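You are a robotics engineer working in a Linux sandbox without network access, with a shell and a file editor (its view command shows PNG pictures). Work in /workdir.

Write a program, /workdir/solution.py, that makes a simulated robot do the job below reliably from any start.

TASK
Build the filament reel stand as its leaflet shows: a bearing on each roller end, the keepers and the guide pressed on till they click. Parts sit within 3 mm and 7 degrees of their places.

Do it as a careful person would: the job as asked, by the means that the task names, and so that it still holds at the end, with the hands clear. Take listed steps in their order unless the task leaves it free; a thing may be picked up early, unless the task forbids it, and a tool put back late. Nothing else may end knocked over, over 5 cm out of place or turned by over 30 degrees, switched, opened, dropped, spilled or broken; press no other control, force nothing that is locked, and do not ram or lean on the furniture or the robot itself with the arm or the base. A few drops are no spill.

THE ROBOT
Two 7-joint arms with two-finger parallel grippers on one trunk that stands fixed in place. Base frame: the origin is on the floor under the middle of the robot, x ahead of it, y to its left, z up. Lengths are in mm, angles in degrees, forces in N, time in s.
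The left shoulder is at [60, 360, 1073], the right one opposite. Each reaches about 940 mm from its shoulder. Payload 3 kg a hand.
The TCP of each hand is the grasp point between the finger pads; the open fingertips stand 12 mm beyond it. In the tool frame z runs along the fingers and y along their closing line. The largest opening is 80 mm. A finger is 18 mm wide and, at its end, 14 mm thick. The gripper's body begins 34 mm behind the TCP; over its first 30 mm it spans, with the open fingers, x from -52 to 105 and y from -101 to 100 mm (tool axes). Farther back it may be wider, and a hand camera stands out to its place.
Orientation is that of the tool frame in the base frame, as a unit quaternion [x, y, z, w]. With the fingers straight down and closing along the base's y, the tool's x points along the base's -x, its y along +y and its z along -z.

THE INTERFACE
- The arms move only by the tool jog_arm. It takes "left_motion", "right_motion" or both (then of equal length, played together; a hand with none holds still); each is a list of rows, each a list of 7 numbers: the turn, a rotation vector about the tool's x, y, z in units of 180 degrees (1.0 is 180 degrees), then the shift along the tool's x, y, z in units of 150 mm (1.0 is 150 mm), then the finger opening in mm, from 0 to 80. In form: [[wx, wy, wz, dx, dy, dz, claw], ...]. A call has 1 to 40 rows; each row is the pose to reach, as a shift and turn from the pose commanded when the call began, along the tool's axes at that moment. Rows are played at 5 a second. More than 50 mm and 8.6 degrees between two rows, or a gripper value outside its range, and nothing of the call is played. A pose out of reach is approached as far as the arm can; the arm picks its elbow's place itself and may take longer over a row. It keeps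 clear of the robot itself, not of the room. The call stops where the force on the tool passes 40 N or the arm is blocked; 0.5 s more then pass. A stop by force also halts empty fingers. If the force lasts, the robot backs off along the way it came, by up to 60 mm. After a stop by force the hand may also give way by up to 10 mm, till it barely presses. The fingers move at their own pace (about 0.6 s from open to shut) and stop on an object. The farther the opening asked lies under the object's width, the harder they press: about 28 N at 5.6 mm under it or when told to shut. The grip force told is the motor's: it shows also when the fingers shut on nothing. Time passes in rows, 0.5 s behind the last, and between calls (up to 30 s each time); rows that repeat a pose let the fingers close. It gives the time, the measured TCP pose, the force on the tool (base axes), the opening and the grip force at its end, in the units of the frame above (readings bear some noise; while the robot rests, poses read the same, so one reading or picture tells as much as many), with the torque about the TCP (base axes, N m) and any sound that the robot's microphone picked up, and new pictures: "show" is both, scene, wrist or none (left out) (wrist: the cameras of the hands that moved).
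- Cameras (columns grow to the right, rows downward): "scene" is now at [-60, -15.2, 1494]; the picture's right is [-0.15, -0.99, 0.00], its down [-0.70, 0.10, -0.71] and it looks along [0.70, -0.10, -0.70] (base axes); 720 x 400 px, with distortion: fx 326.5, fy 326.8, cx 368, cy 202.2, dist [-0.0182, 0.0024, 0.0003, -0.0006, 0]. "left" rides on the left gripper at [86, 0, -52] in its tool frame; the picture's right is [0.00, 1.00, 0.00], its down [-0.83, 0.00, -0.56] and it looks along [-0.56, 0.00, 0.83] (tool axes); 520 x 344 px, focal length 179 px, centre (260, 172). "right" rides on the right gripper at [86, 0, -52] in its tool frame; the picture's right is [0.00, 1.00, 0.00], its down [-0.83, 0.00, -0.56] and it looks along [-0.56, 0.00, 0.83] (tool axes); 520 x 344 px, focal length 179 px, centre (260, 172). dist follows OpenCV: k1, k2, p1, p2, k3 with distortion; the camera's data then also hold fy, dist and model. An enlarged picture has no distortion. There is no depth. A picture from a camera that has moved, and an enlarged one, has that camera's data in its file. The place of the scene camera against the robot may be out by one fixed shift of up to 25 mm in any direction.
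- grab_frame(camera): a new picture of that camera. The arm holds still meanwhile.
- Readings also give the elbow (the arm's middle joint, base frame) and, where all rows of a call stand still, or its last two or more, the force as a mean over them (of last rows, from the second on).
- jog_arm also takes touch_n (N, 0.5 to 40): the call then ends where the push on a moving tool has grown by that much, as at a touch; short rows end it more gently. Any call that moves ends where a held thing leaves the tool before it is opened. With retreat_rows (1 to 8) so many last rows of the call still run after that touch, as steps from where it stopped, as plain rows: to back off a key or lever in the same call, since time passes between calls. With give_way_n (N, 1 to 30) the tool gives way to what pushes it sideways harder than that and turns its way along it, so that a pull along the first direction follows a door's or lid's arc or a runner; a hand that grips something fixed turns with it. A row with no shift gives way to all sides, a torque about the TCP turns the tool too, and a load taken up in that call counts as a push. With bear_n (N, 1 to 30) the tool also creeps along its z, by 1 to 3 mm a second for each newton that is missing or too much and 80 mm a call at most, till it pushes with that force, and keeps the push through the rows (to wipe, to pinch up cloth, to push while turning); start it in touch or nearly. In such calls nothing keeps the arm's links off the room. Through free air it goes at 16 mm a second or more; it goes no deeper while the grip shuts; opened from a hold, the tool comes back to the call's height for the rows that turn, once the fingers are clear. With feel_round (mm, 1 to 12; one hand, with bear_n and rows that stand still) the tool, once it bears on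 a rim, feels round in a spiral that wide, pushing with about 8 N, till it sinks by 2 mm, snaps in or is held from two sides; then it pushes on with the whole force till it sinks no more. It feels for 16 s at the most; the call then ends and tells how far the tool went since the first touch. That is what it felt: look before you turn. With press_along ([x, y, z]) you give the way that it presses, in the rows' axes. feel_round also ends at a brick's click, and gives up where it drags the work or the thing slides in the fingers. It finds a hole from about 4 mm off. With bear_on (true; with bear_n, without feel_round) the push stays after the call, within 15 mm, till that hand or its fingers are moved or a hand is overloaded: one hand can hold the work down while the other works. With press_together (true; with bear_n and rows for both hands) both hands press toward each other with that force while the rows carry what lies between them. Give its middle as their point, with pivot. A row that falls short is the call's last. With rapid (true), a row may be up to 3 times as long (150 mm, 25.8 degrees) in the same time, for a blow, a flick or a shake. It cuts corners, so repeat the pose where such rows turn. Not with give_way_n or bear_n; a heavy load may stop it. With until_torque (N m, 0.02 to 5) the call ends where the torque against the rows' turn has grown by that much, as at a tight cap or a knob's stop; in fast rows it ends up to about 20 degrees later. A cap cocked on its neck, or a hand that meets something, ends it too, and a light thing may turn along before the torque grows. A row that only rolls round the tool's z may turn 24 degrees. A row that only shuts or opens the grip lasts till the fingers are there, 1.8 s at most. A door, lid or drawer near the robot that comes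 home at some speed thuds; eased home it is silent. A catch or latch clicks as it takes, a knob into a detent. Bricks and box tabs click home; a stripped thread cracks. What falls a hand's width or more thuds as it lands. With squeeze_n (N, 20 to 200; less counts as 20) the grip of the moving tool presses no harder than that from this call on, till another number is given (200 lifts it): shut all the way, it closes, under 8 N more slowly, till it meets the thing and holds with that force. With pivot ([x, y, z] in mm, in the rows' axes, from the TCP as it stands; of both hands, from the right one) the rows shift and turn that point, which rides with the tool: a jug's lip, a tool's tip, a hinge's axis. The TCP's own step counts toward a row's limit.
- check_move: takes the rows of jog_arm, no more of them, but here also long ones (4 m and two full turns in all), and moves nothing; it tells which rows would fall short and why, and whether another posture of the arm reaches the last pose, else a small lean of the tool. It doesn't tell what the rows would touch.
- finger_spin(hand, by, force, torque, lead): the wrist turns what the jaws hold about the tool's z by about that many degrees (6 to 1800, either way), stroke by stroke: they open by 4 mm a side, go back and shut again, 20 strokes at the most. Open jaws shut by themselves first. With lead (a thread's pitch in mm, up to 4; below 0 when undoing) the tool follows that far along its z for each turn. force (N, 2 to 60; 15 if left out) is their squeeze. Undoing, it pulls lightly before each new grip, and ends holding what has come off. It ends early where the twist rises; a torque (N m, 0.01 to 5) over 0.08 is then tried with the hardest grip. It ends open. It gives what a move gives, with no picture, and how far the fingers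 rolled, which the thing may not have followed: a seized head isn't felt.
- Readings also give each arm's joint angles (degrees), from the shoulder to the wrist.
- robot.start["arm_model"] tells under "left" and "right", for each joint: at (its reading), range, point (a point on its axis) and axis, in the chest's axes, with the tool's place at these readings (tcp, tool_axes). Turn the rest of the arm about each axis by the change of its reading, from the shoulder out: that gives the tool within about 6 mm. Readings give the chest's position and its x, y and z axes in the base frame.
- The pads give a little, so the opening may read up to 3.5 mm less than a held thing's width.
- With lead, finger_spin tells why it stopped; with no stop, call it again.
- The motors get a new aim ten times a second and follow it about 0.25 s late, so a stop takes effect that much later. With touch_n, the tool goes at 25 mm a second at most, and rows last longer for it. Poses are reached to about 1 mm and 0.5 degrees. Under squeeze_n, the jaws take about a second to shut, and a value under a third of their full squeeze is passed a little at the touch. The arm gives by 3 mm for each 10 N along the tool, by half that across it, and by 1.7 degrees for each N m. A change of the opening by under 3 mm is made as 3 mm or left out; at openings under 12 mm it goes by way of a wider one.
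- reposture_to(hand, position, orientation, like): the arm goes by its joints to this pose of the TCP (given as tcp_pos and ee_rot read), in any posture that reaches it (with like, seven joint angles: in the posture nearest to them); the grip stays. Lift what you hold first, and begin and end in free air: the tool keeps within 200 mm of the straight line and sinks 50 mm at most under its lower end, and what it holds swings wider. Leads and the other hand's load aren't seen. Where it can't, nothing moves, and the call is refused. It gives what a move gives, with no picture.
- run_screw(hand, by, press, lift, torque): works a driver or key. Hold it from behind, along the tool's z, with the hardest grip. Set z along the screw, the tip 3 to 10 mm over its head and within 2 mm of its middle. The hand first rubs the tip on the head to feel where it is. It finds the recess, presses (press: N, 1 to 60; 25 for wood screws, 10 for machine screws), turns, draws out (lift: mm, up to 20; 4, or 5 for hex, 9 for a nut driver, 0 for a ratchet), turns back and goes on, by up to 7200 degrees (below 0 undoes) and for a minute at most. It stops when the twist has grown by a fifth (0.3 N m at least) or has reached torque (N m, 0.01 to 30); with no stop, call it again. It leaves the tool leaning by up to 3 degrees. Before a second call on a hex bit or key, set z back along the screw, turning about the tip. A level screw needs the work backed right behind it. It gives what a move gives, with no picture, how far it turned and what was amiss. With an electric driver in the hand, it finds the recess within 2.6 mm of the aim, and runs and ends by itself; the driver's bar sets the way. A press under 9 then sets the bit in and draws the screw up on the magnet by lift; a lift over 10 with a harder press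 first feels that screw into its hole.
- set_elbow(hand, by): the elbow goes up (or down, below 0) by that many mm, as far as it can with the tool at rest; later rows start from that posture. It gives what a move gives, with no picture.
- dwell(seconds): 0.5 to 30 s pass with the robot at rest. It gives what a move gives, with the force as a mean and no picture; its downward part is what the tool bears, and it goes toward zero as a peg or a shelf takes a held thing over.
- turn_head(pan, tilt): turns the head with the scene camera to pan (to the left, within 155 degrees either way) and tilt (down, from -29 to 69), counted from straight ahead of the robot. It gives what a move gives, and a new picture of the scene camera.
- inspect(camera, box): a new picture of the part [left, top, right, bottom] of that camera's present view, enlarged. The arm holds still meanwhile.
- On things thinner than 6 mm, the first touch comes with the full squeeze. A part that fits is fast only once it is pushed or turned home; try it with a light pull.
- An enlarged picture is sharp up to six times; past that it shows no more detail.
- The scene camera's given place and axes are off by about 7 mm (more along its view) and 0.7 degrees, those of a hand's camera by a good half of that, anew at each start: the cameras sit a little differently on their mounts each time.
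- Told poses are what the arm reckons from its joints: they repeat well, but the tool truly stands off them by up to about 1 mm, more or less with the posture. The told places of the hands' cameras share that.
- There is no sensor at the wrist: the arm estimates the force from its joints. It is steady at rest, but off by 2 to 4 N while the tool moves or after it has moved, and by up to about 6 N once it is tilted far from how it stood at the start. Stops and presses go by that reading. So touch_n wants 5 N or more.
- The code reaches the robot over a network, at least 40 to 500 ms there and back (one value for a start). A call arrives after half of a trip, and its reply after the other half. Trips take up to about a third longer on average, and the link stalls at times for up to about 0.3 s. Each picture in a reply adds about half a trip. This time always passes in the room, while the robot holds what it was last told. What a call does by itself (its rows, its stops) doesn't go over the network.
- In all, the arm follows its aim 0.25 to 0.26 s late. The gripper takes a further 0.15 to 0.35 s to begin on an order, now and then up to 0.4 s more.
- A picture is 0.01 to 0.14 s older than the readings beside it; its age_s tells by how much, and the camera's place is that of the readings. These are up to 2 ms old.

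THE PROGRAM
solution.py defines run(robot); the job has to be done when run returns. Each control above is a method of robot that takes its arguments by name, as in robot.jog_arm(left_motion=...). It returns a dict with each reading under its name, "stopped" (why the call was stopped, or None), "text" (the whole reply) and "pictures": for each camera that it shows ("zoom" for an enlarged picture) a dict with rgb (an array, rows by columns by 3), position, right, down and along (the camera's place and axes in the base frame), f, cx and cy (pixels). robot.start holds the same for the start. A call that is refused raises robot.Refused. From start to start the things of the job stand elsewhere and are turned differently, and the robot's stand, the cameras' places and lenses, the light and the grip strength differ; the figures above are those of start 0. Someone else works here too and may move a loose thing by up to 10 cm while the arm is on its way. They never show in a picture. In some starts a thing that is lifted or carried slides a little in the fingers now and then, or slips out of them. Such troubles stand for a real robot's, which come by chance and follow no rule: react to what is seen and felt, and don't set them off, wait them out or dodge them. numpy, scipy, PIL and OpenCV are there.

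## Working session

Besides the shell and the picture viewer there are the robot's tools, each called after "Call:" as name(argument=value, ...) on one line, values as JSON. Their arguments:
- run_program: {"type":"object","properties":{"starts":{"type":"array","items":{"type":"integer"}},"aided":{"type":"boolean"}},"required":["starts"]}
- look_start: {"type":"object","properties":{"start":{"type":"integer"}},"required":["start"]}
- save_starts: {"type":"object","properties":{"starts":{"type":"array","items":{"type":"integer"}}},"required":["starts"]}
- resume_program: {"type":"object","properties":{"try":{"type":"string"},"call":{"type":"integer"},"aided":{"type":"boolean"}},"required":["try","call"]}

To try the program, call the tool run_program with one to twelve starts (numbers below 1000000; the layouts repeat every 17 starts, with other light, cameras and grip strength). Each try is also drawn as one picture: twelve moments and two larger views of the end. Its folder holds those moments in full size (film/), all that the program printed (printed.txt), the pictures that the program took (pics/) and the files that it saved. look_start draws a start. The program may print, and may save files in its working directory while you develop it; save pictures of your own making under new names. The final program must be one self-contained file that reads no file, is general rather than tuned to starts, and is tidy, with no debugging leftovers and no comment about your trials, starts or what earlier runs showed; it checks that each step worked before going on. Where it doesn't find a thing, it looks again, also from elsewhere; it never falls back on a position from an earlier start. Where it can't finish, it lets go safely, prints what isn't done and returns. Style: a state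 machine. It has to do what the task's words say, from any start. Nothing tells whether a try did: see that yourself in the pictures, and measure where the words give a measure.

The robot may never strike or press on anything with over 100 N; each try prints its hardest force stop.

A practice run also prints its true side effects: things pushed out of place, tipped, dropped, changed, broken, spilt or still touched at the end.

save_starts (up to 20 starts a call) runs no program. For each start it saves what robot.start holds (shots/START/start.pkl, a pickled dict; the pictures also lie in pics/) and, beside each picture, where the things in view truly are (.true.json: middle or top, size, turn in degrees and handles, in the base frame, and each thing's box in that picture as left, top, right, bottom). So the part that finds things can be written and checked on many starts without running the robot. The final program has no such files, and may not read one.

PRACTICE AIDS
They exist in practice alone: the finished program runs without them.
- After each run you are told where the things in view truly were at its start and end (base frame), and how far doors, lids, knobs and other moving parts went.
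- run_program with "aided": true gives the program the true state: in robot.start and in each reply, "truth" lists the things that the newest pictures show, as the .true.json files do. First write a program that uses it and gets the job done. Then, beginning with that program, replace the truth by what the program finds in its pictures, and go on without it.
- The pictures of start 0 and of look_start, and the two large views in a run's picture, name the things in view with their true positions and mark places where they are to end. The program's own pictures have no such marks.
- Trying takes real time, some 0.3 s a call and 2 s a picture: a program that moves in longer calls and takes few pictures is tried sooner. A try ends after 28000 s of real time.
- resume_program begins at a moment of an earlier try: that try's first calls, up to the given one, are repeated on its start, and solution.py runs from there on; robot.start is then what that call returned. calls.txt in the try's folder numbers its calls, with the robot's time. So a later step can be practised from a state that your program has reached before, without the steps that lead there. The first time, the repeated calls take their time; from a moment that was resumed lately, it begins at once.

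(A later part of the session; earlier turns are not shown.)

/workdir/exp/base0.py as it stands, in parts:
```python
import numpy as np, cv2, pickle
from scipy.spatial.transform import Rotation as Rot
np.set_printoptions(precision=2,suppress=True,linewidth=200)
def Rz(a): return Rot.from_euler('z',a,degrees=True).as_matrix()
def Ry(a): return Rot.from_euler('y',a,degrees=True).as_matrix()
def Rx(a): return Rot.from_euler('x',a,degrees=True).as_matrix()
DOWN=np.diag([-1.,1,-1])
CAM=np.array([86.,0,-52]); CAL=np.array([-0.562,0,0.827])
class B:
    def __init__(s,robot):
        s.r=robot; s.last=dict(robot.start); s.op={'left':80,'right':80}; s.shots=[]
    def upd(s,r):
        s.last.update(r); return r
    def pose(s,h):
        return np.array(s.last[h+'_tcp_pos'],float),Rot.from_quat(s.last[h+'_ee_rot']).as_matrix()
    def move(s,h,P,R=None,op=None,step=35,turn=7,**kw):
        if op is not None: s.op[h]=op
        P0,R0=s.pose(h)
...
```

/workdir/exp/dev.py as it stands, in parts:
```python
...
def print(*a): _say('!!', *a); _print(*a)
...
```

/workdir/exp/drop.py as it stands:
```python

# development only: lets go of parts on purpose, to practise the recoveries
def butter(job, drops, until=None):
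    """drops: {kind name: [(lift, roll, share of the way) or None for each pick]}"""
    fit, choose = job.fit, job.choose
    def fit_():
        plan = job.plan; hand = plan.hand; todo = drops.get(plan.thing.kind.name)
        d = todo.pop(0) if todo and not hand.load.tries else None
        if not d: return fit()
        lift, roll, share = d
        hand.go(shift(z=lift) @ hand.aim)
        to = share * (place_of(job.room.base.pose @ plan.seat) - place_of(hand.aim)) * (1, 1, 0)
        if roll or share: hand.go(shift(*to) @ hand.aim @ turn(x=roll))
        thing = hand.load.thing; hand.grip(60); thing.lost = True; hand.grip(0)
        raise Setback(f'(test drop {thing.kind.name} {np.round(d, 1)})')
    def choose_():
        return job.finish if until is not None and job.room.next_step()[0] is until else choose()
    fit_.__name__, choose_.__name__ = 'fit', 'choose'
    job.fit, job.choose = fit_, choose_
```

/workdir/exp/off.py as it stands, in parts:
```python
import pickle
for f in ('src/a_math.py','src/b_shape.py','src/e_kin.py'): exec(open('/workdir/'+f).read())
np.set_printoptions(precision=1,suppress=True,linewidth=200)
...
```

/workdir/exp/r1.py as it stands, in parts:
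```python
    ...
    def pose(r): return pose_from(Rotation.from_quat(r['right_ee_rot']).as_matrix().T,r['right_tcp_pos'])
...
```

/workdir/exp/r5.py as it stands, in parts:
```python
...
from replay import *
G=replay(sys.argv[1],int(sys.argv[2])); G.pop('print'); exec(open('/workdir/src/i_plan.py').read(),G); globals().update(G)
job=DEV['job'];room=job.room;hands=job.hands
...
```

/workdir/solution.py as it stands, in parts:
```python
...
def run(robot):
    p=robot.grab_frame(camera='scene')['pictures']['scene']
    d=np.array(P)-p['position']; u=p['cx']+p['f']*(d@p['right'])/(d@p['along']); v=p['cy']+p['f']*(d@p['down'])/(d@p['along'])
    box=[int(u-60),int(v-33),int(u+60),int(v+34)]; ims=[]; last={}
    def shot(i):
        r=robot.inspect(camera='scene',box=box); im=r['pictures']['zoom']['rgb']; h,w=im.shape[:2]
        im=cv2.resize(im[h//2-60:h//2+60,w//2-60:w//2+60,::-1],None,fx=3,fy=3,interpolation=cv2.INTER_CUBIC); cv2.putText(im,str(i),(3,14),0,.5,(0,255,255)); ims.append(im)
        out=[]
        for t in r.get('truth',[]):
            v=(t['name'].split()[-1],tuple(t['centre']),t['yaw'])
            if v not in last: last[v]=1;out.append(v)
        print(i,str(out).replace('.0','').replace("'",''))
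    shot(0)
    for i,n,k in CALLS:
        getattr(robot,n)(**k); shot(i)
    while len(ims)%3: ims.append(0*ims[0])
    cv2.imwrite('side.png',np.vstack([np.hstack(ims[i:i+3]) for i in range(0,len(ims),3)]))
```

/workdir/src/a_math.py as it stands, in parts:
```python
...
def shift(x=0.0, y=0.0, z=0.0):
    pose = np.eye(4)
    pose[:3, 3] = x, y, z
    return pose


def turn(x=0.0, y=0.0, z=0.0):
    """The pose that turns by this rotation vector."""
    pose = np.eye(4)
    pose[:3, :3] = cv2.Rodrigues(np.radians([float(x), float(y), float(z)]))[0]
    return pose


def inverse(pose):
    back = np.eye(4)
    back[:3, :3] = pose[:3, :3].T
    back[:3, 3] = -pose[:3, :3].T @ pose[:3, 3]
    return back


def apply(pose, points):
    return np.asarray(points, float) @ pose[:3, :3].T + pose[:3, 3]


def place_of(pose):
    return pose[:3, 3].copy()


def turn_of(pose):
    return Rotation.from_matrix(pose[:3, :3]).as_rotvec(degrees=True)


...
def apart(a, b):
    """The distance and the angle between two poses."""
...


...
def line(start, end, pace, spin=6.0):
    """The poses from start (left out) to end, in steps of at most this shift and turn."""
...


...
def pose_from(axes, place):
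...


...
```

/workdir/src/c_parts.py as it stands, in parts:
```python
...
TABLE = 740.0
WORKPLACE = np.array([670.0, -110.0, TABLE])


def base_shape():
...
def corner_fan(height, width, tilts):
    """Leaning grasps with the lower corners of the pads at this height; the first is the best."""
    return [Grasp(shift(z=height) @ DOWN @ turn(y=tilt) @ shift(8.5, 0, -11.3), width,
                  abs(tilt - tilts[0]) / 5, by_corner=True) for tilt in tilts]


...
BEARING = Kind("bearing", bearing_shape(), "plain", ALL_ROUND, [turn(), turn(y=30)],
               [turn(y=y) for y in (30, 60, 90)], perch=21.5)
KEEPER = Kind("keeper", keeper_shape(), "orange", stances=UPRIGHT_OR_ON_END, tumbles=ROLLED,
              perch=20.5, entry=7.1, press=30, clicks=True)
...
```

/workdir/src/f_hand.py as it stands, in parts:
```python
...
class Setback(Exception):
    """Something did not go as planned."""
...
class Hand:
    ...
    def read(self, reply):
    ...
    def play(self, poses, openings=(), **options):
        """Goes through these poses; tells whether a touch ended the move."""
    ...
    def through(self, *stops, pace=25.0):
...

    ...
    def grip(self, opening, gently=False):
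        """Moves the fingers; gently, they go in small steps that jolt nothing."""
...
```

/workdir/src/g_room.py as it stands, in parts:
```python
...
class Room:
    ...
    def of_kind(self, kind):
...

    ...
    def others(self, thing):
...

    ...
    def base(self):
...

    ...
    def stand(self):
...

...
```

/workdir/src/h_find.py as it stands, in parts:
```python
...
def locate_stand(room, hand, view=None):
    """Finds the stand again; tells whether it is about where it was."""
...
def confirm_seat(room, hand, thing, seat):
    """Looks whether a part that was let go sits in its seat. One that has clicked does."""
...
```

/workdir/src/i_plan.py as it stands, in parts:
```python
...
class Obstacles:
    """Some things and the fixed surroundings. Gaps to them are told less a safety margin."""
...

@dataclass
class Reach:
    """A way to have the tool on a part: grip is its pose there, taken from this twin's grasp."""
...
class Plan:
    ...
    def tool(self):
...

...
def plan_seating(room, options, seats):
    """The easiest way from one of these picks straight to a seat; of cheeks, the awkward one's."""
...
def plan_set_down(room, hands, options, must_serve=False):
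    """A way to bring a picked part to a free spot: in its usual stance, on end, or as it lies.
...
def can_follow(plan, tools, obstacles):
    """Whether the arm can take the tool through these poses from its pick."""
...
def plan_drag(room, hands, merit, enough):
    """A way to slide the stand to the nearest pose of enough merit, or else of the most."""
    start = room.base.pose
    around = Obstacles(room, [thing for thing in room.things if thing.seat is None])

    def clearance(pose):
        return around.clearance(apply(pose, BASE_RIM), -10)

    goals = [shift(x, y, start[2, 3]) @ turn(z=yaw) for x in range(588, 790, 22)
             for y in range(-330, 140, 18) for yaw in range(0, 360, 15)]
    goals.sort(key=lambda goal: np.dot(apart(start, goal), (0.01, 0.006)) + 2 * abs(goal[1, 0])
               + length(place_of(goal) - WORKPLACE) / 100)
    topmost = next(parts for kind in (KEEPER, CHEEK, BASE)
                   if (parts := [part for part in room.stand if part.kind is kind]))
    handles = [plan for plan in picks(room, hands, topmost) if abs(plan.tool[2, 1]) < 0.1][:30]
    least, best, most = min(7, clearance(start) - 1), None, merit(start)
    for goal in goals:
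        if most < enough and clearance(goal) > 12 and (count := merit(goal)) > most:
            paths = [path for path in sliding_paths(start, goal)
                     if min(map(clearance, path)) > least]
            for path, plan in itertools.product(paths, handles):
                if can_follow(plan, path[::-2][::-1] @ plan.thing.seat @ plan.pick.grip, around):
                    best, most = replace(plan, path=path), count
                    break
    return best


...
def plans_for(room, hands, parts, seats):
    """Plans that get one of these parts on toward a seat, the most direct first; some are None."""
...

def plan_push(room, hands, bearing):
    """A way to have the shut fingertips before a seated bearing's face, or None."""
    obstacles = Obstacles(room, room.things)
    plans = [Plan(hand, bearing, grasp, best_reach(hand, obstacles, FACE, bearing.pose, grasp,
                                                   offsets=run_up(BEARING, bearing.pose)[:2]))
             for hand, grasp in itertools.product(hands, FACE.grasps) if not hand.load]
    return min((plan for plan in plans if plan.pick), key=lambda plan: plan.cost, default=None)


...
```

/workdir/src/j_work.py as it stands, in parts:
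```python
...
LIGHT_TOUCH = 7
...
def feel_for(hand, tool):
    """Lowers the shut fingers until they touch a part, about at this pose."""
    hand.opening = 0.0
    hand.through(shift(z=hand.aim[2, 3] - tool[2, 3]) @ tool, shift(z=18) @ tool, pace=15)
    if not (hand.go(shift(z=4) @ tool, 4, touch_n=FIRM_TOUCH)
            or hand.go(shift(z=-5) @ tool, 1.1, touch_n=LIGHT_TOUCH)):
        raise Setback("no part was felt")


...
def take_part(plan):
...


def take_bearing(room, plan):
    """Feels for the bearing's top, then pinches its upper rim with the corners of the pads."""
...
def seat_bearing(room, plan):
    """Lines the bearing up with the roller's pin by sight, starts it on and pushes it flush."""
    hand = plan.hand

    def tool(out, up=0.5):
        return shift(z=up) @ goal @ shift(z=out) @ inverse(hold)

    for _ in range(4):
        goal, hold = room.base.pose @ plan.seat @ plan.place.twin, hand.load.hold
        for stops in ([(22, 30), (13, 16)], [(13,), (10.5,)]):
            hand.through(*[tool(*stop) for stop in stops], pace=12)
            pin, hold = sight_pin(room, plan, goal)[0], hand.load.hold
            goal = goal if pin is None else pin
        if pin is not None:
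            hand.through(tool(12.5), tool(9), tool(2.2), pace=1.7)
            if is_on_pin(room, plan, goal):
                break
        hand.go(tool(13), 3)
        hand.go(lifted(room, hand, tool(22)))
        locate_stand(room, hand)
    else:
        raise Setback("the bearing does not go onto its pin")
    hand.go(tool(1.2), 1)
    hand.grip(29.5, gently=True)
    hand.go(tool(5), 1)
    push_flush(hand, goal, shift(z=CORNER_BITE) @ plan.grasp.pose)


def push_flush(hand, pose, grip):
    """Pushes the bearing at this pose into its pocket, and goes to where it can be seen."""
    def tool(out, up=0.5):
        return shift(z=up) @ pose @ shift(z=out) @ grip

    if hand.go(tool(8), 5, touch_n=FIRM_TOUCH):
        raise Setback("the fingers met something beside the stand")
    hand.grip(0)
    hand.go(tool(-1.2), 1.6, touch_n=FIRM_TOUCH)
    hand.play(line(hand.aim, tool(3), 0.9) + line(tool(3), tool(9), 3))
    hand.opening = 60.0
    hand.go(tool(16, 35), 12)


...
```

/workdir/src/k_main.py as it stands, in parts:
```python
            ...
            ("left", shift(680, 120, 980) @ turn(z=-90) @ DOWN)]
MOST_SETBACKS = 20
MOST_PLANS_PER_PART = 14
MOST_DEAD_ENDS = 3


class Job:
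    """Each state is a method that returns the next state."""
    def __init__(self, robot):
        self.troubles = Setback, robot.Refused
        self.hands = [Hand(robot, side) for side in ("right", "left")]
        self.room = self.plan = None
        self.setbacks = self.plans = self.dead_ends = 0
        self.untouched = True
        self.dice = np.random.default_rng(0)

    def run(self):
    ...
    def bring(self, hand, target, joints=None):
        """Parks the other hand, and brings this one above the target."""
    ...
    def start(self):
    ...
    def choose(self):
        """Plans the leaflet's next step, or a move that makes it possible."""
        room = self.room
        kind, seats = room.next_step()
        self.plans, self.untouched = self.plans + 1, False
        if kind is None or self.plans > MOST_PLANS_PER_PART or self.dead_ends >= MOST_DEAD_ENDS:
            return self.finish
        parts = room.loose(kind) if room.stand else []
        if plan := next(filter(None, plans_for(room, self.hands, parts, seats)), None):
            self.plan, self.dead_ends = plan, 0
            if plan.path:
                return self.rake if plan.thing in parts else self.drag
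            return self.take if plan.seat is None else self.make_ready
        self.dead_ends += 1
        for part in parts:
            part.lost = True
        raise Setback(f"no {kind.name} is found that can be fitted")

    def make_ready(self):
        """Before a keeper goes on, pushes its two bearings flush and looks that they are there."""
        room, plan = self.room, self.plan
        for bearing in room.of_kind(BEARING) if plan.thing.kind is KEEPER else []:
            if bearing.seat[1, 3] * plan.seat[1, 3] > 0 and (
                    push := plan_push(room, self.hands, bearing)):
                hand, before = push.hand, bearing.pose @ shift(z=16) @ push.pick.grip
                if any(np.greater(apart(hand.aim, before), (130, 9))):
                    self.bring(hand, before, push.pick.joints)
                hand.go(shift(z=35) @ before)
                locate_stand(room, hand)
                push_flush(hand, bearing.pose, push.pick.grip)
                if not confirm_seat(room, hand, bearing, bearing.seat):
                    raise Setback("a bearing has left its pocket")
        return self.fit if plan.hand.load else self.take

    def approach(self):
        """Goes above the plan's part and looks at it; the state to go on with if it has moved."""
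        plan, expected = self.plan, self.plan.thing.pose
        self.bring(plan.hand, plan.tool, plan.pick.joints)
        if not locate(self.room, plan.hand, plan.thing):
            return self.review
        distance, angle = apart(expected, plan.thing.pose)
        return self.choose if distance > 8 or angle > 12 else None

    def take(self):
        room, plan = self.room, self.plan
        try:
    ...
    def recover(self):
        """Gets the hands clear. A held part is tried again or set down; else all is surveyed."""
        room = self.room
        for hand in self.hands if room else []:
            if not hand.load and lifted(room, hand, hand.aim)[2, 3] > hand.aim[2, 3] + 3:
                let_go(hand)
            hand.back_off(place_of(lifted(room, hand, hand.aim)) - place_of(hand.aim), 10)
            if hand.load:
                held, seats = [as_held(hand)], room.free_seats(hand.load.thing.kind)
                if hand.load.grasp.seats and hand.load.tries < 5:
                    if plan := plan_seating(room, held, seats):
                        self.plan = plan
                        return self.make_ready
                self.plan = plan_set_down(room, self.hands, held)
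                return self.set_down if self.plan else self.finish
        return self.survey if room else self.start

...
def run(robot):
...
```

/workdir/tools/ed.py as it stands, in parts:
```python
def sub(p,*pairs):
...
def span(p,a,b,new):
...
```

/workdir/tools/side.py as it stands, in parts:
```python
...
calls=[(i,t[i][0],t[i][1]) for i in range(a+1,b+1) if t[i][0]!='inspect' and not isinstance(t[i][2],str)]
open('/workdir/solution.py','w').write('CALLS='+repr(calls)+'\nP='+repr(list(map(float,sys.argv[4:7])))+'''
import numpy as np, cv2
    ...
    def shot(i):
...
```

Call:
resume_program(try="042_start126", call=302, aided=true)

```text
start 126: the program ran to its end; ended at 419 s after 12 calls; force stops 0; side effects: none; picture: runs/043_start126/film.png
truly, at the start (base frame, mm): reel stand base middle [677.0, -79.0, 751.0], turned -50.0 degrees; side cheek middle [859.0, -158.0, 764.0], turned -79.0 degrees; side cheek middle [725.0, -272.0, 764.0], turned -5.0 degrees; reel roller middle [755.0, 178.0, 770.0], turned -97.0 degrees; black-sealed bearing middle [588.0, 195.0, 761.0], turned -97.0 degrees; black-sealed bearing middle [581.0, 131.0, 761.0], turned -97.0 degrees; reel roller middle [746.0, 108.0, 770.0], turned -97.0 degrees; black-sealed bearing middle [643.0, 188.0, 761.0], turned -97.0 degrees; black-sealed bearing middle [635.0, 125.0, 761.0], turned -97.0 degrees; guide post middle [874.0, -391.0, 767.0], turned -108.0 degrees; bearing keeper middle [677.0, -326.0, 761.0], turned -5.0 degrees; bearing keeper middle [673.0, -374.0, 761.0], turned -5.0 degrees; filament guide middle [783.0, -492.0, 754.0], turned 72.0 degrees; keeper board middle [675.0, -352.0, 750.0], turned -95.0 degrees; roller parts board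 middle [689.0, 150.0, 752.0], turned -97.0 degrees
truly, at the end (base frame, mm): reel stand base middle [648.0, -97.0, 751.0], turned -1.0 degrees; side cheek middle [632.0, -49.0, 771.0], turned -1.0 degrees; side cheek middle [630.0, -145.0, 772.0], turned 179.0 degrees; reel roller middle [686.0, -99.0, 774.0], turned -1.0 degrees; black-sealed bearing middle [575.0, -147.0, 773.0], turned 176.0 degrees; black-sealed bearing middle [687.0, -45.0, 773.0], turned -1.0 degrees; reel roller middle [576.0, -97.0, 774.0], turned 179.0 degrees; black-sealed bearing middle [687.0, -28.0, 748.0], turned -108.0 degrees; black-sealed bearing middle [685.0, -150.0, 773.0], turned -179.0 degrees; guide post middle [874.0, -391.0, 767.0], turned -108.0 degrees; bearing keeper middle [677.0, -326.0, 761.0], turned -5.0 degrees; bearing keeper middle [673.0, -374.0, 761.0], turned -5.0 degrees; filament guide middle [783.0, -492.0, 754.0], turned 72.0 degrees; roller parts board middle [689.0, 150.0, 752.0], turned -97.0 degrees; keeper board middle [675.0, -352.0, 750.0], turned -95.0 degrees; reel stand leaflet middle [1058.0, -127.0, 873.0], turned -93.0 degrees
0 [(base, (648, -96, 751), -1), (cheek, (632, -48, 771), -1), (cheek, (630, -144, 772), 179), (roller, (686, -98, 774), -1), (bearing, (575, -146, 773), 176), (bearing, (687, -37, 775), 0), (roller, (576, -96, 774), 179), (bearing, (687, -28, 748), -108), (bearing, (685, -149, 773), -179), (post, (874, -391, 767), -108), (keeper, (677, -326, 761), -5), (keeper, (673, -374, 761), -5), (guide, (783, -492, 754), 72), (board, (689, 150, 752), -97), (board, (675, -352, 750), -95), (leaflet, (1058, -127, 873), -93)]
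303 [(cheek, (632, -49, 772), -1), (bearing, (687, -44, 774), 0), (bearing, (685, -149, 773), -178)]
305 [(cheek, (630, -145, 772), 179), (roller, (686, -99, 774), -1), (bearing, (687, -45, 774), 0)]
306 [(base, (648, -97, 751), -1), (cheek, (632, -50, 772), -1), (bearing, (575, -147, 773), 176), (bearing, (687, -47, 774), -5), (roller, (576, -97, 774), 179), (bearing, (685, -150, 773), -179)]
307 [(cheek, (632, -49, 771), -1), (bearing, (687, -45, 773), -1)]
308 []
```

View /workdir/runs/043_start126/side.png

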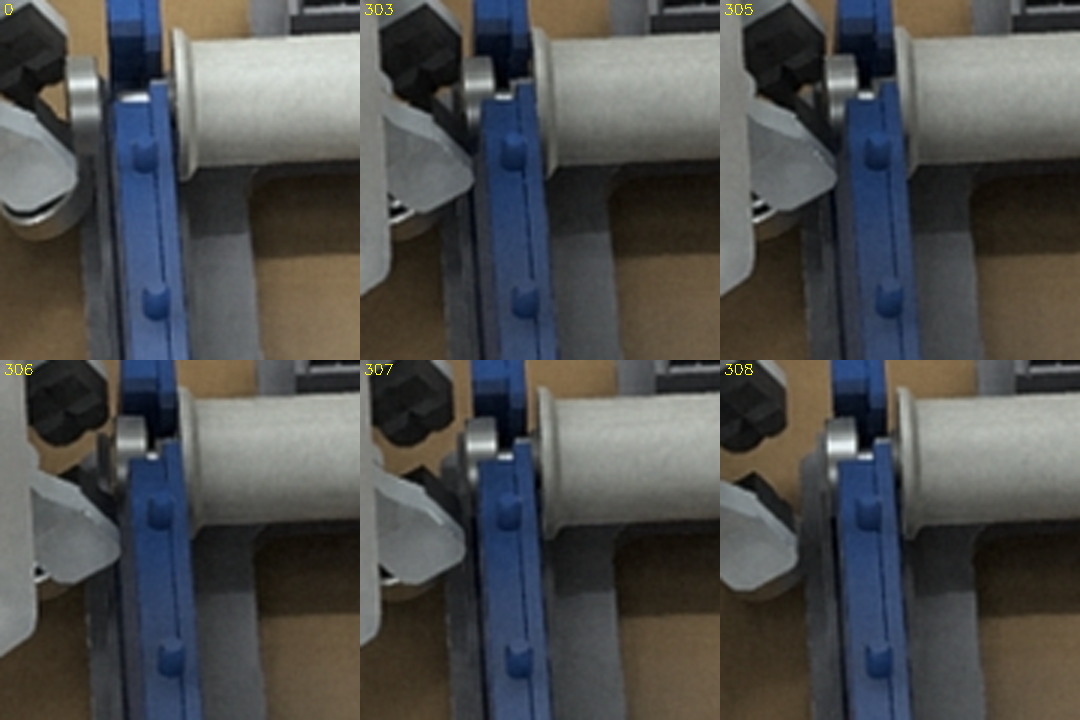

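```bash
cd /workdir; python - <<'E'
s=open('solution.py').read()
s=s[:s.index("    while len(ims)%3")]+'''
    from scipy.spatial.transform import Rotation as Ro
    r=robot.dwell(seconds=.5); R=Ro.from_quat(r['left_ee_rot']).as_matrix(); at=[0.0]; strips=[]
    def go(y,pace,w=29.5):
        n=max(1,int(np.ceil(abs(y-at[0])/pace)))
        r=robot.jog_arm(left_motion=[[0,0,0,*(np.array([0,(y-at[0])*k/n,0])@R/150),w] for k in range(1,n+1)]); at[0]=y; return r
    def strip(tag):
        im=robot.inspect(camera='scene',box=box)['pictures']['zoom']['rgb']; h,w=im.shape[:2]
        strips.append(im[h//2-60:h//2+10,w//2-40:w//2+20,::-1].copy()); tags.append(tag)
    tags=[]
    go(-5,2); strip('0')
    for k,pace in enumerate([1,1,1,.25,.25,.25,1,1,1,.25,.25,3,3,3]):
        r=go(-10,1); strip('in'); a=r['left_tcp_pos'][1],r['left_wrist_force'][1]
        r=go(-5.5,pace); strip(str(pace)); print(k,pace,a,r['left_tcp_pos'][1],r['left_wrist_force'][1])
    np.savez('strips.npz',strips=strips,tags=tags)
'''
s=s.replace("        print(i,str(out)","        if 0: print(i,str(out)")
open('solution.py','w').write(s)
E
cat > tools/kymo.py <<'E'
import numpy as np,cv2,sys,glob
d=np.load(sorted(glob.glob('/workdir/runs/'+sys.argv[1]+'*'))[0]+'/strips.npz');ims=[]
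for s,t in zip(d['strips'],d['tags']):
    im=cv2.resize(np.vstack([s[8:12],s[22:28]]),None,fx=8,fy=4,interpolation=cv2.INTER_CUBIC);cv2.putText(im,str(t),(420,20),0,.5,(0,0,255));ims.append(im)
while len(ims)%2: ims.append(0*ims[0])
n=len(ims)//2
cv2.imwrite('/workdir/view/a.png',np.hstack([np.vstack(ims[:n]),np.vstack(ims[n:])]))
E
```

```text
(no output)
```

Call:
resume_program(try="042_start126", call=302, aided=true)

```text
start 126: the program ran to its end; ended at 480 s after 71 calls; force stops 0; side effects: none; picture: runs/044_start126/film.png
truly, at the start (base frame, mm): reel stand base middle [677.0, -79.0, 751.0], turned -50.0 degrees; side cheek middle [859.0, -158.0, 764.0], turned -79.0 degrees; side cheek middle [725.0, -272.0, 764.0], turned -5.0 degrees; reel roller middle [755.0, 178.0, 770.0], turned -97.0 degrees; black-sealed bearing middle [588.0, 195.0, 761.0], turned -97.0 degrees; black-sealed bearing middle [581.0, 131.0, 761.0], turned -97.0 degrees; reel roller middle [746.0, 108.0, 770.0], turned -97.0 degrees; black-sealed bearing middle [643.0, 188.0, 761.0], turned -97.0 degrees; black-sealed bearing middle [635.0, 125.0, 761.0], turned -97.0 degrees; guide post middle [874.0, -391.0, 767.0], turned -108.0 degrees; bearing keeper middle [677.0, -326.0, 761.0], turned -5.0 degrees; bearing keeper middle [673.0, -374.0, 761.0], turned -5.0 degrees; filament guide middle [783.0, -492.0, 754.0], turned 72.0 degrees; keeper board middle [675.0, -352.0, 750.0], turned -95.0 degrees; roller parts board middle [689.0, 150.0, 752.0], turned -97.0 degrees
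truly, at the end (base frame, mm): reel stand base middle [648.0, -98.0, 751.0], turned -2.0 degrees; side cheek middle [633.0, -49.0, 771.0], turned -2.0 degrees; side cheek middle [630.0, -146.0, 772.0], turned 178.0 degrees; reel roller middle [686.0, -100.0, 774.0], turned -2.0 degrees; black-sealed bearing middle [575.0, -147.0, 773.0], turned 177.0 degrees; black-sealed bearing middle [688.0, -46.0, 774.0], turned 3.0 degrees; reel roller middle [576.0, -97.0, 774.0], turned 178.0 degrees; black-sealed bearing middle [687.0, -27.0, 747.0], turned -108.0 degrees; black-sealed bearing middle [685.0, -151.0, 773.0], turned 180.0 degrees; guide post middle [874.0, -391.0, 767.0], turned -108.0 degrees; bearing keeper middle [677.0, -326.0, 761.0], turned -5.0 degrees; bearing keeper middle [673.0, -374.0, 761.0], turned -5.0 degrees; filament guide middle [783.0, -492.0, 754.0], turned 72.0 degrees; roller parts board middle [689.0, 150.0, 752.0], turned -97.0 degrees; keeper board middle [675.0, -352.0, 750.0], turned -95.0 degrees; reel stand leaflet middle [1058.0, -127.0, 873.0], turned -93.0 degrees
0 1 (-31.2, 4.4) -27.9 1.7
1 1 (-31.5, 3.5) -27.5 0.8
2 1 (-31.4, 3.4) -28.0 1.1
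3 0.25 (-31.6, 3.8) -27.5 2.1
4 0.25 (-31.7, 3.0) -27.6 2.7
5 0.25 (-31.7, 3.0) -27.5 2.3
6 1 (-31.5, 2.4) -27.8 1.1
7 1 (-31.8, 3.5) -27.8 2.4
8 1 (-31.7, 3.3) -27.6 1.9
9 0.25 (-31.9, 2.1) -28.0 1.9
10 0.25 (-31.9, 2.8) -27.7 3.0
11 3 (-31.9, 1.7) -27.5 0.8
12 3 (-31.6, 1.4) -27.6 1.7
13 3 (-31.6, 2.7) -28.0 1.8
```

```bash
cd /workdir; python tools/kymo.py 044
```

```text
(no output)
```

View /workdir/view/a.png

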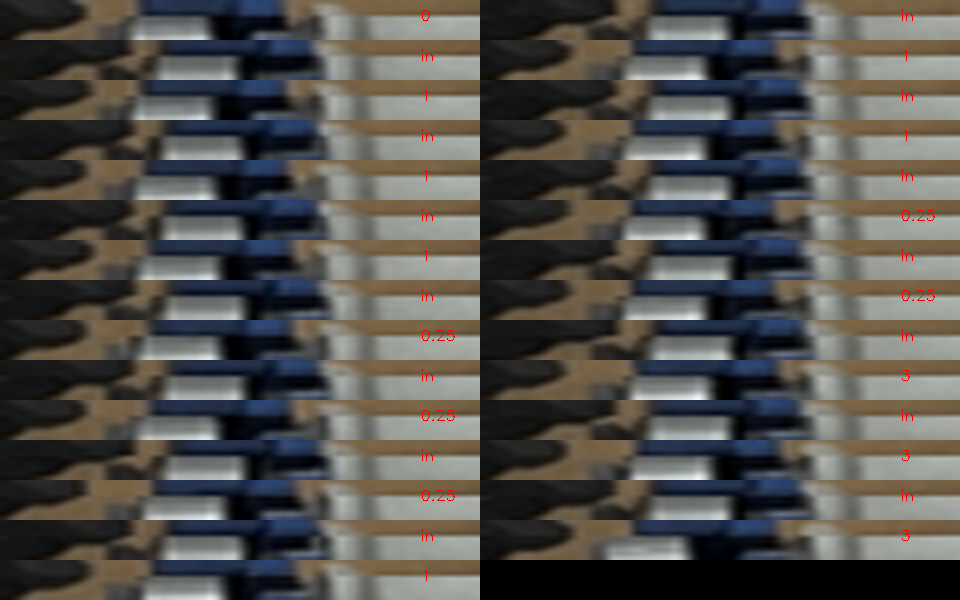

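```bash
cd /workdir; python tools/side.py 042_start126 306 306 687 -45 775; python - <<'E'
s=open('solution.py').read()
s=s.replace("    while len(ims)%3",'''    from scipy.spatial.transform import Rotation as Ro
    R=Ro.from_quat(robot.start['left_ee_rot']).as_matrix()
    z=robot.inspect(camera='left',box=[217,212,304,270])['pictures']['zoom']['rgb'][:,88:432,::-1]; ims.append(cv2.resize(z,(360,360)))
    for k in range(4):
        robot.jog_arm(left_motion=[[0,0,0,*(np.array([0,1.,0])@R/150),29.5]]); shot(k+1)
    while len(ims)%3''')
open('solution.py','w').write(s)
E
```

```text
resume at 306
```

Call:
resume_program(try="042_start126", call=306, aided=true)

```text
start 126: the program ran to its end; ended at 420 s after 11 calls; force stops 0; side effects: none; picture: runs/045_start126/film.png
truly, at the start (base frame, mm): reel stand base middle [677.0, -79.0, 751.0], turned -50.0 degrees; side cheek middle [859.0, -158.0, 764.0], turned -79.0 degrees; side cheek middle [725.0, -272.0, 764.0], turned -5.0 degrees; reel roller middle [755.0, 178.0, 770.0], turned -97.0 degrees; black-sealed bearing middle [588.0, 195.0, 761.0], turned -97.0 degrees; black-sealed bearing middle [581.0, 131.0, 761.0], turned -97.0 degrees; reel roller middle [746.0, 108.0, 770.0], turned -97.0 degrees; black-sealed bearing middle [643.0, 188.0, 761.0], turned -97.0 degrees; black-sealed bearing middle [635.0, 125.0, 761.0], turned -97.0 degrees; guide post middle [874.0, -391.0, 767.0], turned -108.0 degrees; bearing keeper middle [677.0, -326.0, 761.0], turned -5.0 degrees; bearing keeper middle [673.0, -374.0, 761.0], turned -5.0 degrees; filament guide middle [783.0, -492.0, 754.0], turned 72.0 degrees; keeper board middle [675.0, -352.0, 750.0], turned -95.0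 degrees; roller parts board middle [689.0, 150.0, 752.0], turned -97.0 degrees
truly, at the end (base frame, mm): reel stand base middle [648.0, -97.0, 751.0], turned -1.0 degrees; side cheek middle [632.0, -49.0, 771.0], turned -1.0 degrees; side cheek middle [630.0, -145.0, 772.0], turned 179.0 degrees; reel roller middle [686.0, -100.0, 774.0], turned -2.0 degrees; black-sealed bearing middle [575.0, -147.0, 773.0], turned 176.0 degrees; black-sealed bearing middle [687.0, 5.0, 743.0], turned 43.0 degrees; reel roller middle [576.0, -97.0, 774.0], turned 179.0 degrees; black-sealed bearing middle [687.0, -28.0, 748.0], turned -108.0 degrees; black-sealed bearing middle [685.0, -150.0, 773.0], turned -179.0 degrees; guide post middle [874.0, -391.0, 767.0], turned -108.0 degrees; bearing keeper middle [677.0, -326.0, 761.0], turned -5.0 degrees; bearing keeper middle [673.0, -374.0, 761.0], turned -5.0 degrees; filament guide middle [783.0, -492.0, 754.0], turned 72.0 degrees; roller parts board middle [689.0, 150.0, 752.0], turned -97.0 degrees; keeper board middle [675.0, -352.0, 750.0], turned -95.0 degrees; reel stand leaflet middle [1058.0, -127.0, 873.0], turned -93.0 degrees
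0 [(base, (648, -97, 751), -1), (cheek, (632, -50, 772), -1), (cheek, (630, -145, 772), 179), (roller, (686, -100, 774), -2), (bearing, (575, -147, 773), 176), (bearing, (687, -47, 774), -3), (roller, (576, -97, 774), 179), (bearing, (687, -28, 748), -108), (bearing, (685, -150, 773), -179), (post, (874, -391, 767), -108), (keeper, (677, -326, 761), -5), (keeper, (673, -374, 761), -5), (guide, (783, -492, 754), 72), (board, (689, 150, 752), -97), (board, (675, -352, 750), -95), (leaflet, (1058, -127, 873), -93)]
1 [(cheek, (632, -49, 772), -1), (bearing, (687, -46, 774), -1)]
2 [(cheek, (632, -49, 771), -1), (bearing, (687, 2, 744), 41)]
3 [(bearing, (687, 5, 743), 43)]
4 []
```

View /workdir/runs/045_start126/side.png

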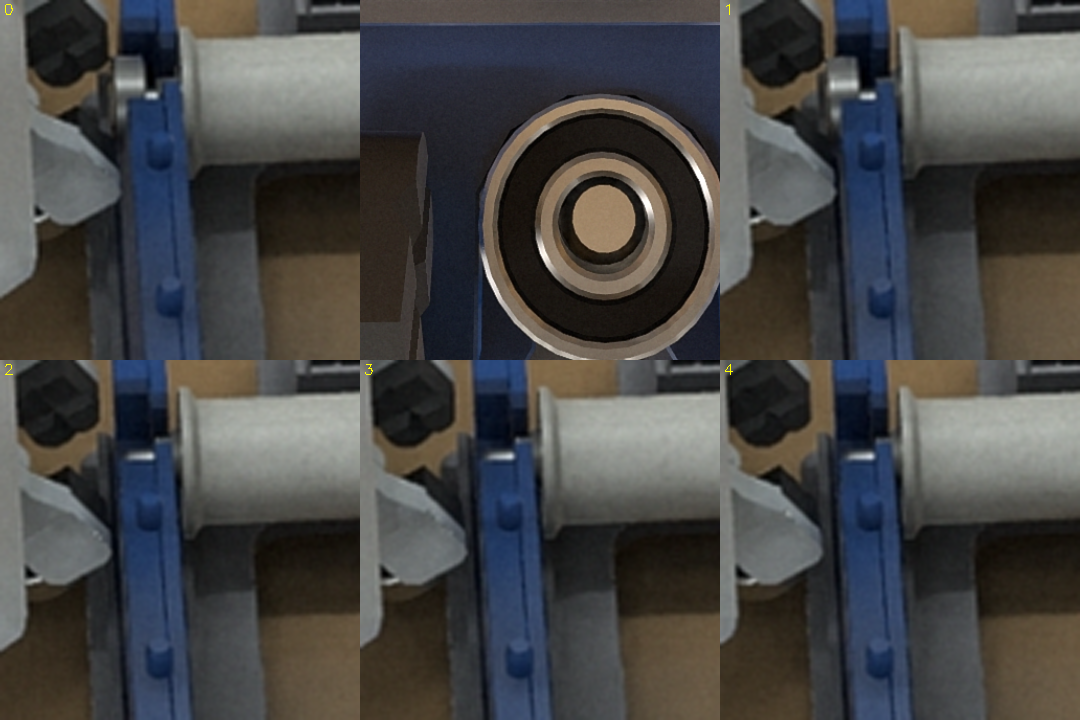

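```bash
cd /workdir; python tools/side.py 042_start126 306 306 687 -45 775; python - <<'E'
s=open('src/a_math.py').read()+open('solution.py').read()
s=s.replace("    while len(ims)%3",'''    T=pose_from(Rotation.from_quat(robot.start['left_ee_rot']).as_matrix().T,robot.start['left_tcp_pos']); aim=[T]
    inward=np.array([-1.,0,0]); side=np.sign(T[:3,1]@inward); out=np.array([0,1.,0])
    pivot=shift(*apply(T,(-8.5,side*26,11.3)))
    p1=pivot@turn(*6*np.cross(-inward,out))@inverse(pivot)@T; p2=shift(*7*inward)@p1; p3=shift(*7*inward+3.8*out)@T; p4=shift(*7*out)@T
    def go(p,pace):
        rows=[np.r_[turn_of(m)/180,place_of(m)/150,29.5].tolist() for m in inverse(aim[0])@np.array(line(aim[0],p,pace,1.5))]; aim[0]=p
        r=robot.jog_arm(left_motion=rows); print(len(rows),r['left_tcp_pos'],r['left_wrist_force'])
    for k,(p,pace) in enumerate([(p1,2),(p2,2),(p3,1),(p4,3)]):
        go(p,pace); shot(k+1)
    while len(ims)%3''')
open('solution.py','w').write(s)
E
sed -n 1,109p src/a_math.py
```

```text
resume at 306
"""Builds the filament reel stand: cheeks, rollers, bearings, keepers, post and guide."""

import collections
import copy
import functools
import itertools
from dataclasses import dataclass, field, replace

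import cv2
import numpy as np
from scipy.spatial import cKDTree
from scipy.spatial.transform import Rotation


# ---------------------------------------------------------------- poses (4 x 4; mm and degrees)

def shift(x=0.0, y=0.0, z=0.0):
    pose = np.eye(4)
    pose[:3, 3] = x, y, z
    return pose


def turn(x=0.0, y=0.0, z=0.0):
    """The pose that turns by this rotation vector."""
    pose = np.eye(4)
    pose[:3, :3] = cv2.Rodrigues(np.radians([float(x), float(y), float(z)]))[0]
    return pose


def inverse(pose):
    back = np.eye(4)
    back[:3, :3] = pose[:3, :3].T
    back[:3, 3] = -pose[:3, :3].T @ pose[:3, 3]
    return back


def apply(pose, points):
    return np.asarray(points, float) @ pose[:3, :3].T + pose[:3, 3]


def place_of(pose):
    return pose[:3, 3].copy()


def turn_of(pose):
    return Rotation.from_matrix(pose[:3, :3]).as_rotvec(degrees=True)


def heading(vector):
    return float(np.degrees(np.arctan2(vector[1], vector[0])))


def wrap(angle):
    return (angle + 180.0) % 360.0 - 180.0


def length(vector):
    return np.linalg.norm(vector, axis=-1)


def unit(vector):
    vector = np.asarray(vector, float)
    return vector / np.maximum(length(vector), 1e-12)[..., None]


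def angle_between(a, b):
    return float(np.degrees(np.arccos(np.clip(unit(a) @ unit(b), -1.0, 1.0))))


def apart(a, b):
    """The distance and the angle between two poses."""
    return float(length(a[:3, 3] - b[:3, 3])), float(length(turn_of(inverse(a) @ b)))


def nudged(pose, step):
    """The pose shifted by step[:3] and turned about its own origin by step[3:], in outer axes."""
    moved = turn(*step[3:]) @ pose
    moved[:3, 3] = pose[:3, 3] + step[:3]
    return moved


def step_between(a, b):
    """The step that nudges pose a into pose b."""
    return np.r_[b[:3, 3] - a[:3, 3], turn_of(b @ inverse(a))]


def between(a, b, share):
    return nudged(a, share * step_between(a, b))


def line(start, end, pace, spin=6.0):
    """The poses from start (left out) to end, in steps of at most this shift and turn."""
    distance, angle = apart(start, end)
    count = int(max(1, np.ceil(distance / pace), np.ceil(angle / spin)))
    return [between(start, end, (k + 1) / count) for k in range(count)]


def levelled(pose, z):
    return shift(*pose[:2, 3], z) @ turn(z=heading(pose[:3, 0]))


def pose_from(axes, place):
    pose = shift(*place)
    pose[:3, :3] = Rotation.from_matrix(np.transpose(axes)).as_matrix()
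    return pose


UP = np.array([0.0, 0.0, 1.0])
DOWN = turn(y=180)
```

Call:
resume_program(try="042_start126", call=306, aided=true)

```text
start 126: the program ran to its end; ended at 423 s after 10 calls; force stops 0; side effects: none; picture: runs/046_start126/film.png
truly, at the start (base frame, mm): reel stand base middle [677.0, -79.0, 751.0], turned -50.0 degrees; side cheek middle [859.0, -158.0, 764.0], turned -79.0 degrees; side cheek middle [725.0, -272.0, 764.0], turned -5.0 degrees; reel roller middle [755.0, 178.0, 770.0], turned -97.0 degrees; black-sealed bearing middle [588.0, 195.0, 761.0], turned -97.0 degrees; black-sealed bearing middle [581.0, 131.0, 761.0], turned -97.0 degrees; reel roller middle [746.0, 108.0, 770.0], turned -97.0 degrees; black-sealed bearing middle [643.0, 188.0, 761.0], turned -97.0 degrees; black-sealed bearing middle [635.0, 125.0, 761.0], turned -97.0 degrees; guide post middle [874.0, -391.0, 767.0], turned -108.0 degrees; bearing keeper middle [677.0, -326.0, 761.0], turned -5.0 degrees; bearing keeper middle [673.0, -374.0, 761.0], turned -5.0 degrees; filament guide middle [783.0, -492.0, 754.0], turned 72.0 degrees; keeper board middle [675.0, -352.0, 750.0], turned -95.0 degrees; roller parts board middle [689.0, 150.0, 752.0], turned -97.0 degrees
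truly, at the end (base frame, mm): reel stand base middle [648.0, -97.0, 751.0], turned -1.0 degrees; side cheek middle [632.0, -49.0, 771.0], turned -1.0 degrees; side cheek middle [630.0, -145.0, 772.0], turned 179.0 degrees; reel roller middle [686.0, -100.0, 774.0], turned -1.0 degrees; black-sealed bearing middle [575.0, -147.0, 773.0], turned 176.0 degrees; black-sealed bearing middle [687.0, -46.0, 773.0], turned -2.0 degrees; reel roller middle [576.0, -97.0, 774.0], turned 179.0 degrees; black-sealed bearing middle [687.0, -28.0, 748.0], turned -108.0 degrees; black-sealed bearing middle [685.0, -150.0, 773.0], turned -179.0 degrees; guide post middle [874.0, -391.0, 767.0], turned -108.0 degrees; bearing keeper middle [677.0, -326.0, 761.0], turned -5.0 degrees; bearing keeper middle [673.0, -374.0, 761.0], turned -5.0 degrees; filament guide middle [783.0, -492.0, 754.0], turned 72.0 degrees; roller parts board middle [689.0, 150.0, 752.0], turned -97.0 degrees; keeper board middle [675.0, -352.0, 750.0], turned -95.0 degrees; reel stand leaflet middle [1058.0, -127.0, 873.0], turned -93.0 degrees
0 [(base, (648, -97, 751), -1), (cheek, (632, -50, 772), -1), (cheek, (630, -145, 772), 179), (roller, (686, -100, 774), -2), (bearing, (575, -147, 773), 176), (bearing, (687, -47, 774), -3), (roller, (576, -97, 774), 179), (bearing, (687, -28, 748), -108), (bearing, (685, -150, 773), -179), (post, (874, -391, 767), -108), (keeper, (677, -326, 761), -5), (keeper, (673, -374, 761), -5), (guide, (783, -492, 754), 72), (board, (689, 150, 752), -97), (board, (675, -352, 750), -95), (leaflet, (1058, -127, 873), -93)]
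5 [686.4, -28.5, 780.4] [-0.6, 2.6, 1.3]
1 [(cheek, (633, -50, 772), -1), (bearing, (688, -47, 774), -4), (roller, (576, -97, 774), 178)]
4 [679.7, -28.4, 780.0] [2.4, 3.8, 1.6]
2 [(roller, (686, -100, 774), -1), (bearing, (687, -47, 774), -4)]
5 [680.4, -27.2, 780.1] [1.3, 2.4, 1.4]
3 [(cheek, (632, -49, 771), -1), (bearing, (687, -46, 773), -2)]
3 [687.8, -24.4, 780.1] [0.5, 2.5, 1.3]
4 []
```

View /workdir/runs/046_start126/side.png

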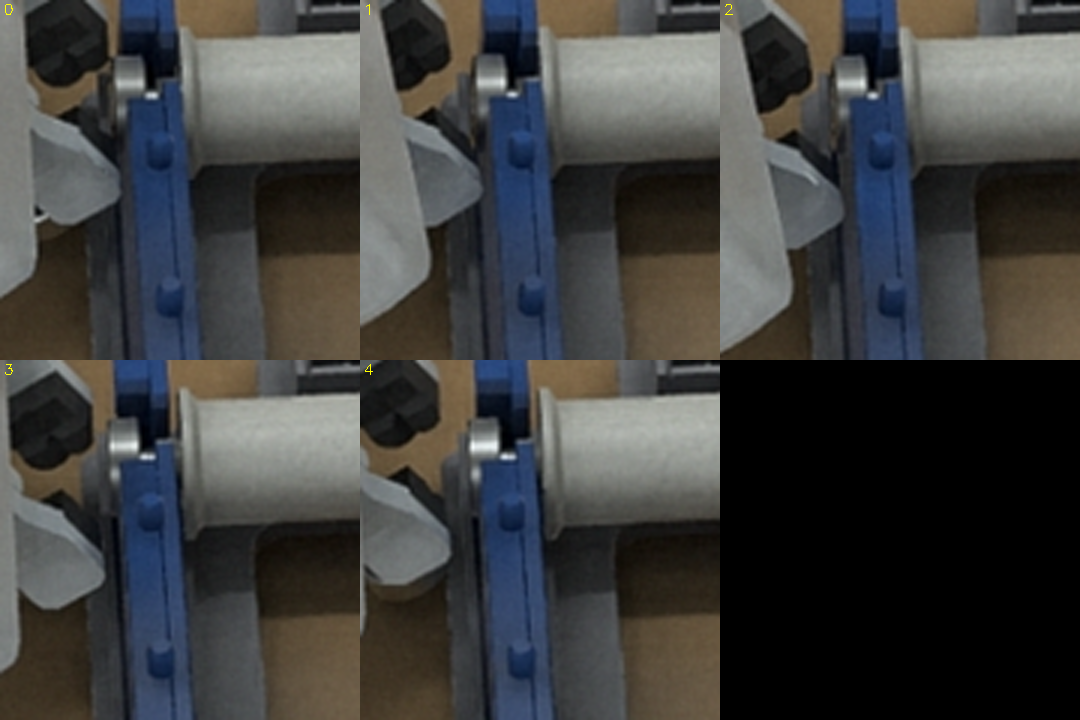

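```bash
cd /workdir; python - <<'E'
import sys; sys.path.insert(0,'tools')
from ed import sub, span
sub('src/j_work.py',
'''hand.go(shift(z=-5) @ tool, 1.1, touch_n=LIGHT_TOUCH)''','''hand.go(shift(z=-8) @ tool, 1.1, touch_n=LIGHT_TOUCH)''',
'''    hand.go(tool(5), 1)
''','''    hand.through(*guarding_way(room, plan, hand.aim), pace=0.8)
''',
'''    hand.play(line(hand.aim, tool(3), 0.9) + line(tool(3), tool(9), 3))
    hand.opening = 60.0
    hand.go(tool(16, 35), 12)
''','''    hand.play(line(hand.aim, tool(3), 0.9) + line(tool(3), tool(9), 3)
              + line(tool(9), tool(16, 38), 12))
    hand.grip(60)
''')
sub('src/i_plan.py',
'''def plan_push(room''','''def guarding_way(room, plan, tool):
    """The way back from a let-go bearing that is half in its pocket.

    Where there is room, one finger steadies the cheek until the other stands before the bearing.
    """
    out = (room.base.pose @ plan.seat)[:3, 2]
    inward = -np.sign(plan.seat[0, 3]) * room.base.pose[:3, 0]
    pivot = shift(*apply(tool, PAD_CORNER) + 26 * inward)
    swung = pivot @ turn(*6 * np.cross(out, inward)) @ inverse(pivot) @ tool
    aside, back = shift(*7 * inward), shift(*3.8 * out) @ tool
    is_free = can_follow(replace(plan, pick=plan.place), [aside @ swung], surroundings(room, plan.thing))
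    return [swung, aside @ swung, aside @ back] if is_free else [back]


def plan_push(room''',
'''@dataclass
class Reach:''','''def surroundings(room, but=None):
    """The obstacles that do not belong to the stand."""
    return Obstacles(room, [thing for thing in room.others(but) if thing.seat is None])


@dataclass
class Reach:''',
'''    start = room.base.pose
    around = Obstacles(room, [thing for thing in room.things if thing.seat is None])
''','''    start, around = room.base.pose, surroundings(room)
''',
'''    around = Obstacles(room, [thing for thing in room.things if thing.seat is None])
    start, own = room.base.pose, Obstacles(room, room.stand, with_leaflet=False)
''','''    start, around = room.base.pose, surroundings(room)
    own = Obstacles(room, room.stand, with_leaflet=False)
''')
sub('src/c_parts.py',
'''shift(8.5, 0, -11.3), width,''','''shift(*-PAD_CORNER), width,''',
'''WORKPLACE = np.array([670.0, -110.0, TABLE])
''','''WORKPLACE = np.array([670.0, -110.0, TABLE])
PAD_CORNER = np.array([-8.5, 0.0, 11.3])
''')
span('src/k_main.py','''        if plan := next(filter(None, plans_for(''','''    def approach(self)''','''        if plan := next(filter(None, plans_for(room, self.hands, parts, seats)), None):
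            self.dead_ends = 0
            return self.adopt(plan)
        self.dead_ends += 1
        for part in parts:
            part.lost = True
        raise Setback(f"no {kind.name} is found that can be fitted")

    def adopt(self, plan):
        """Makes this the present plan; the state with which it begins."""
        self.plan = plan
        if plan.path:
            return self.rake if plan.thing.seat is None else self.drag
        if plan.thing.kind is KEEPER and plan.seat is not None:
            return self.push_bearings
        return self.take

    def push_bearings(self):
        """Before a keeper goes on, pushes its two bearings flush and looks that they are there."""
        room = self.room
        for bearing in room.of_kind(BEARING):
            if bearing.seat[1, 3] * self.plan.seat[1, 3] < 0 or self.pushes[bearing] >= MOST_PUSHES:
                continue
            if push := plan_push(room, self.hands, bearing):
                self.pushes[bearing] += 1
                hand, before = push.hand, bearing.pose @ shift(z=16) @ push.pick.grip
                if any(np.greater(apart(hand.aim, before), (130, 9))):
                    self.bring(hand, before, push.pick.joints)
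                hand.go(shift(z=38) @ before)
                locate_stand(room, hand)
                hand.grip(0)
                push_flush(hand, bearing.pose, push.pick.grip)
                if not confirm_seat(room, hand, bearing, bearing.seat):
                    raise Setback("a bearing has left its pocket")
        return self.take

''')
sub('src/k_main.py',
'''        room, plan = self.room, self.plan
        try:
            if state := self.approach():
                return state
            take_bearing(room, plan) if plan.grasp.by_corner else take_part(plan)
''','''        """Picks up the plan's part, unless it is in the hand already."""
        room, plan = self.room, self.plan
        try:
            if not plan.hand.load:
                if state := self.approach():
                    return state
                take_bearing(room, plan) if plan.grasp.by_corner else take_part(plan)
''',
'''                if hand.load.grasp.seats and hand.load.tries < 5:
                    if plan := plan_seating(room, held, seats):
                        self.plan = plan
                        return self.make_ready
                self.plan = plan_set_down(room, self.hands, held)
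                return self.set_down if self.plan else self.finish
''','''                may_retry = hand.load.grasp.seats and hand.load.tries < MOST_TRIES_PER_GRIP
                plan = (may_retry and plan_seating(room, held, seats)
                        or plan_set_down(room, self.hands, held))
                return self.adopt(plan) if plan else self.finish
''',
'''MOST_DEAD_ENDS = 3
''','''MOST_DEAD_ENDS = 3
MOST_TRIES_PER_GRIP = 4
MOST_PUSHES = 3
''',
'''MOST_SETBACKS = 20''','''MOST_SETBACKS = 30''',
'''        self.untouched = True
''','''        self.pushes = collections.Counter()
        self.untouched = True
''')
E
cat > exp/t1.py <<'E'

def go_on(job):
    rng = np.random.default_rng(int(abs(job.hands[0].pose[:3, 3].sum()) * 1000 + job.hands[0].lens.rgb.sum()))
    def d(): return (rng.uniform(15, 70), rng.uniform(-12, 12) * rng.integers(2), rng.uniform(0.1, 0.9) * (rng.random() < .75))
    def e():
        lift, roll, share = d(); return (max(lift, 62) if share else lift, roll * (lift > 35), share)
    butter(job, {'keeper': [e()] if rng.random() < .5 else [None, e()], 'guide': [e()], 'post': [e()] if rng.random() < .4 else []})
    job.run()
E
sed -i 's/(p.spot is not None/(p.spot is not None/' exp/dev.py; tools/b.sh exp/dev.py exp/drop.py exp/t1.py; python exp/p1.py 3
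```

```text
3 (952): chR26/5 chR0/0 roL0/0 roR20/4 beR55/4 beR55/5 DRAG[  10   15 -126] beR55/4 beR50/5 keR0/0 keR0/0 poR10/2 guR0/2 15s
```

```bash
cd /workdir; python - <<'E'
import sys; sys.path.insert(0,'tools')
from ed import sub, span
sub('src/k_main.py','''is KEEPER and plan.seat is not None:''','''is KEEPER and plan.seat is not None and not plan.hand.load:''')
sub('src/i_plan.py',''' itertools.product(hands, FACE.grasps) if not hand.load]''',''' itertools.product(hands, FACE.grasps)]''')
E
tools/b.sh exp/dev.py exp/drop.py exp/t1.py
```

```text
(no output)
```

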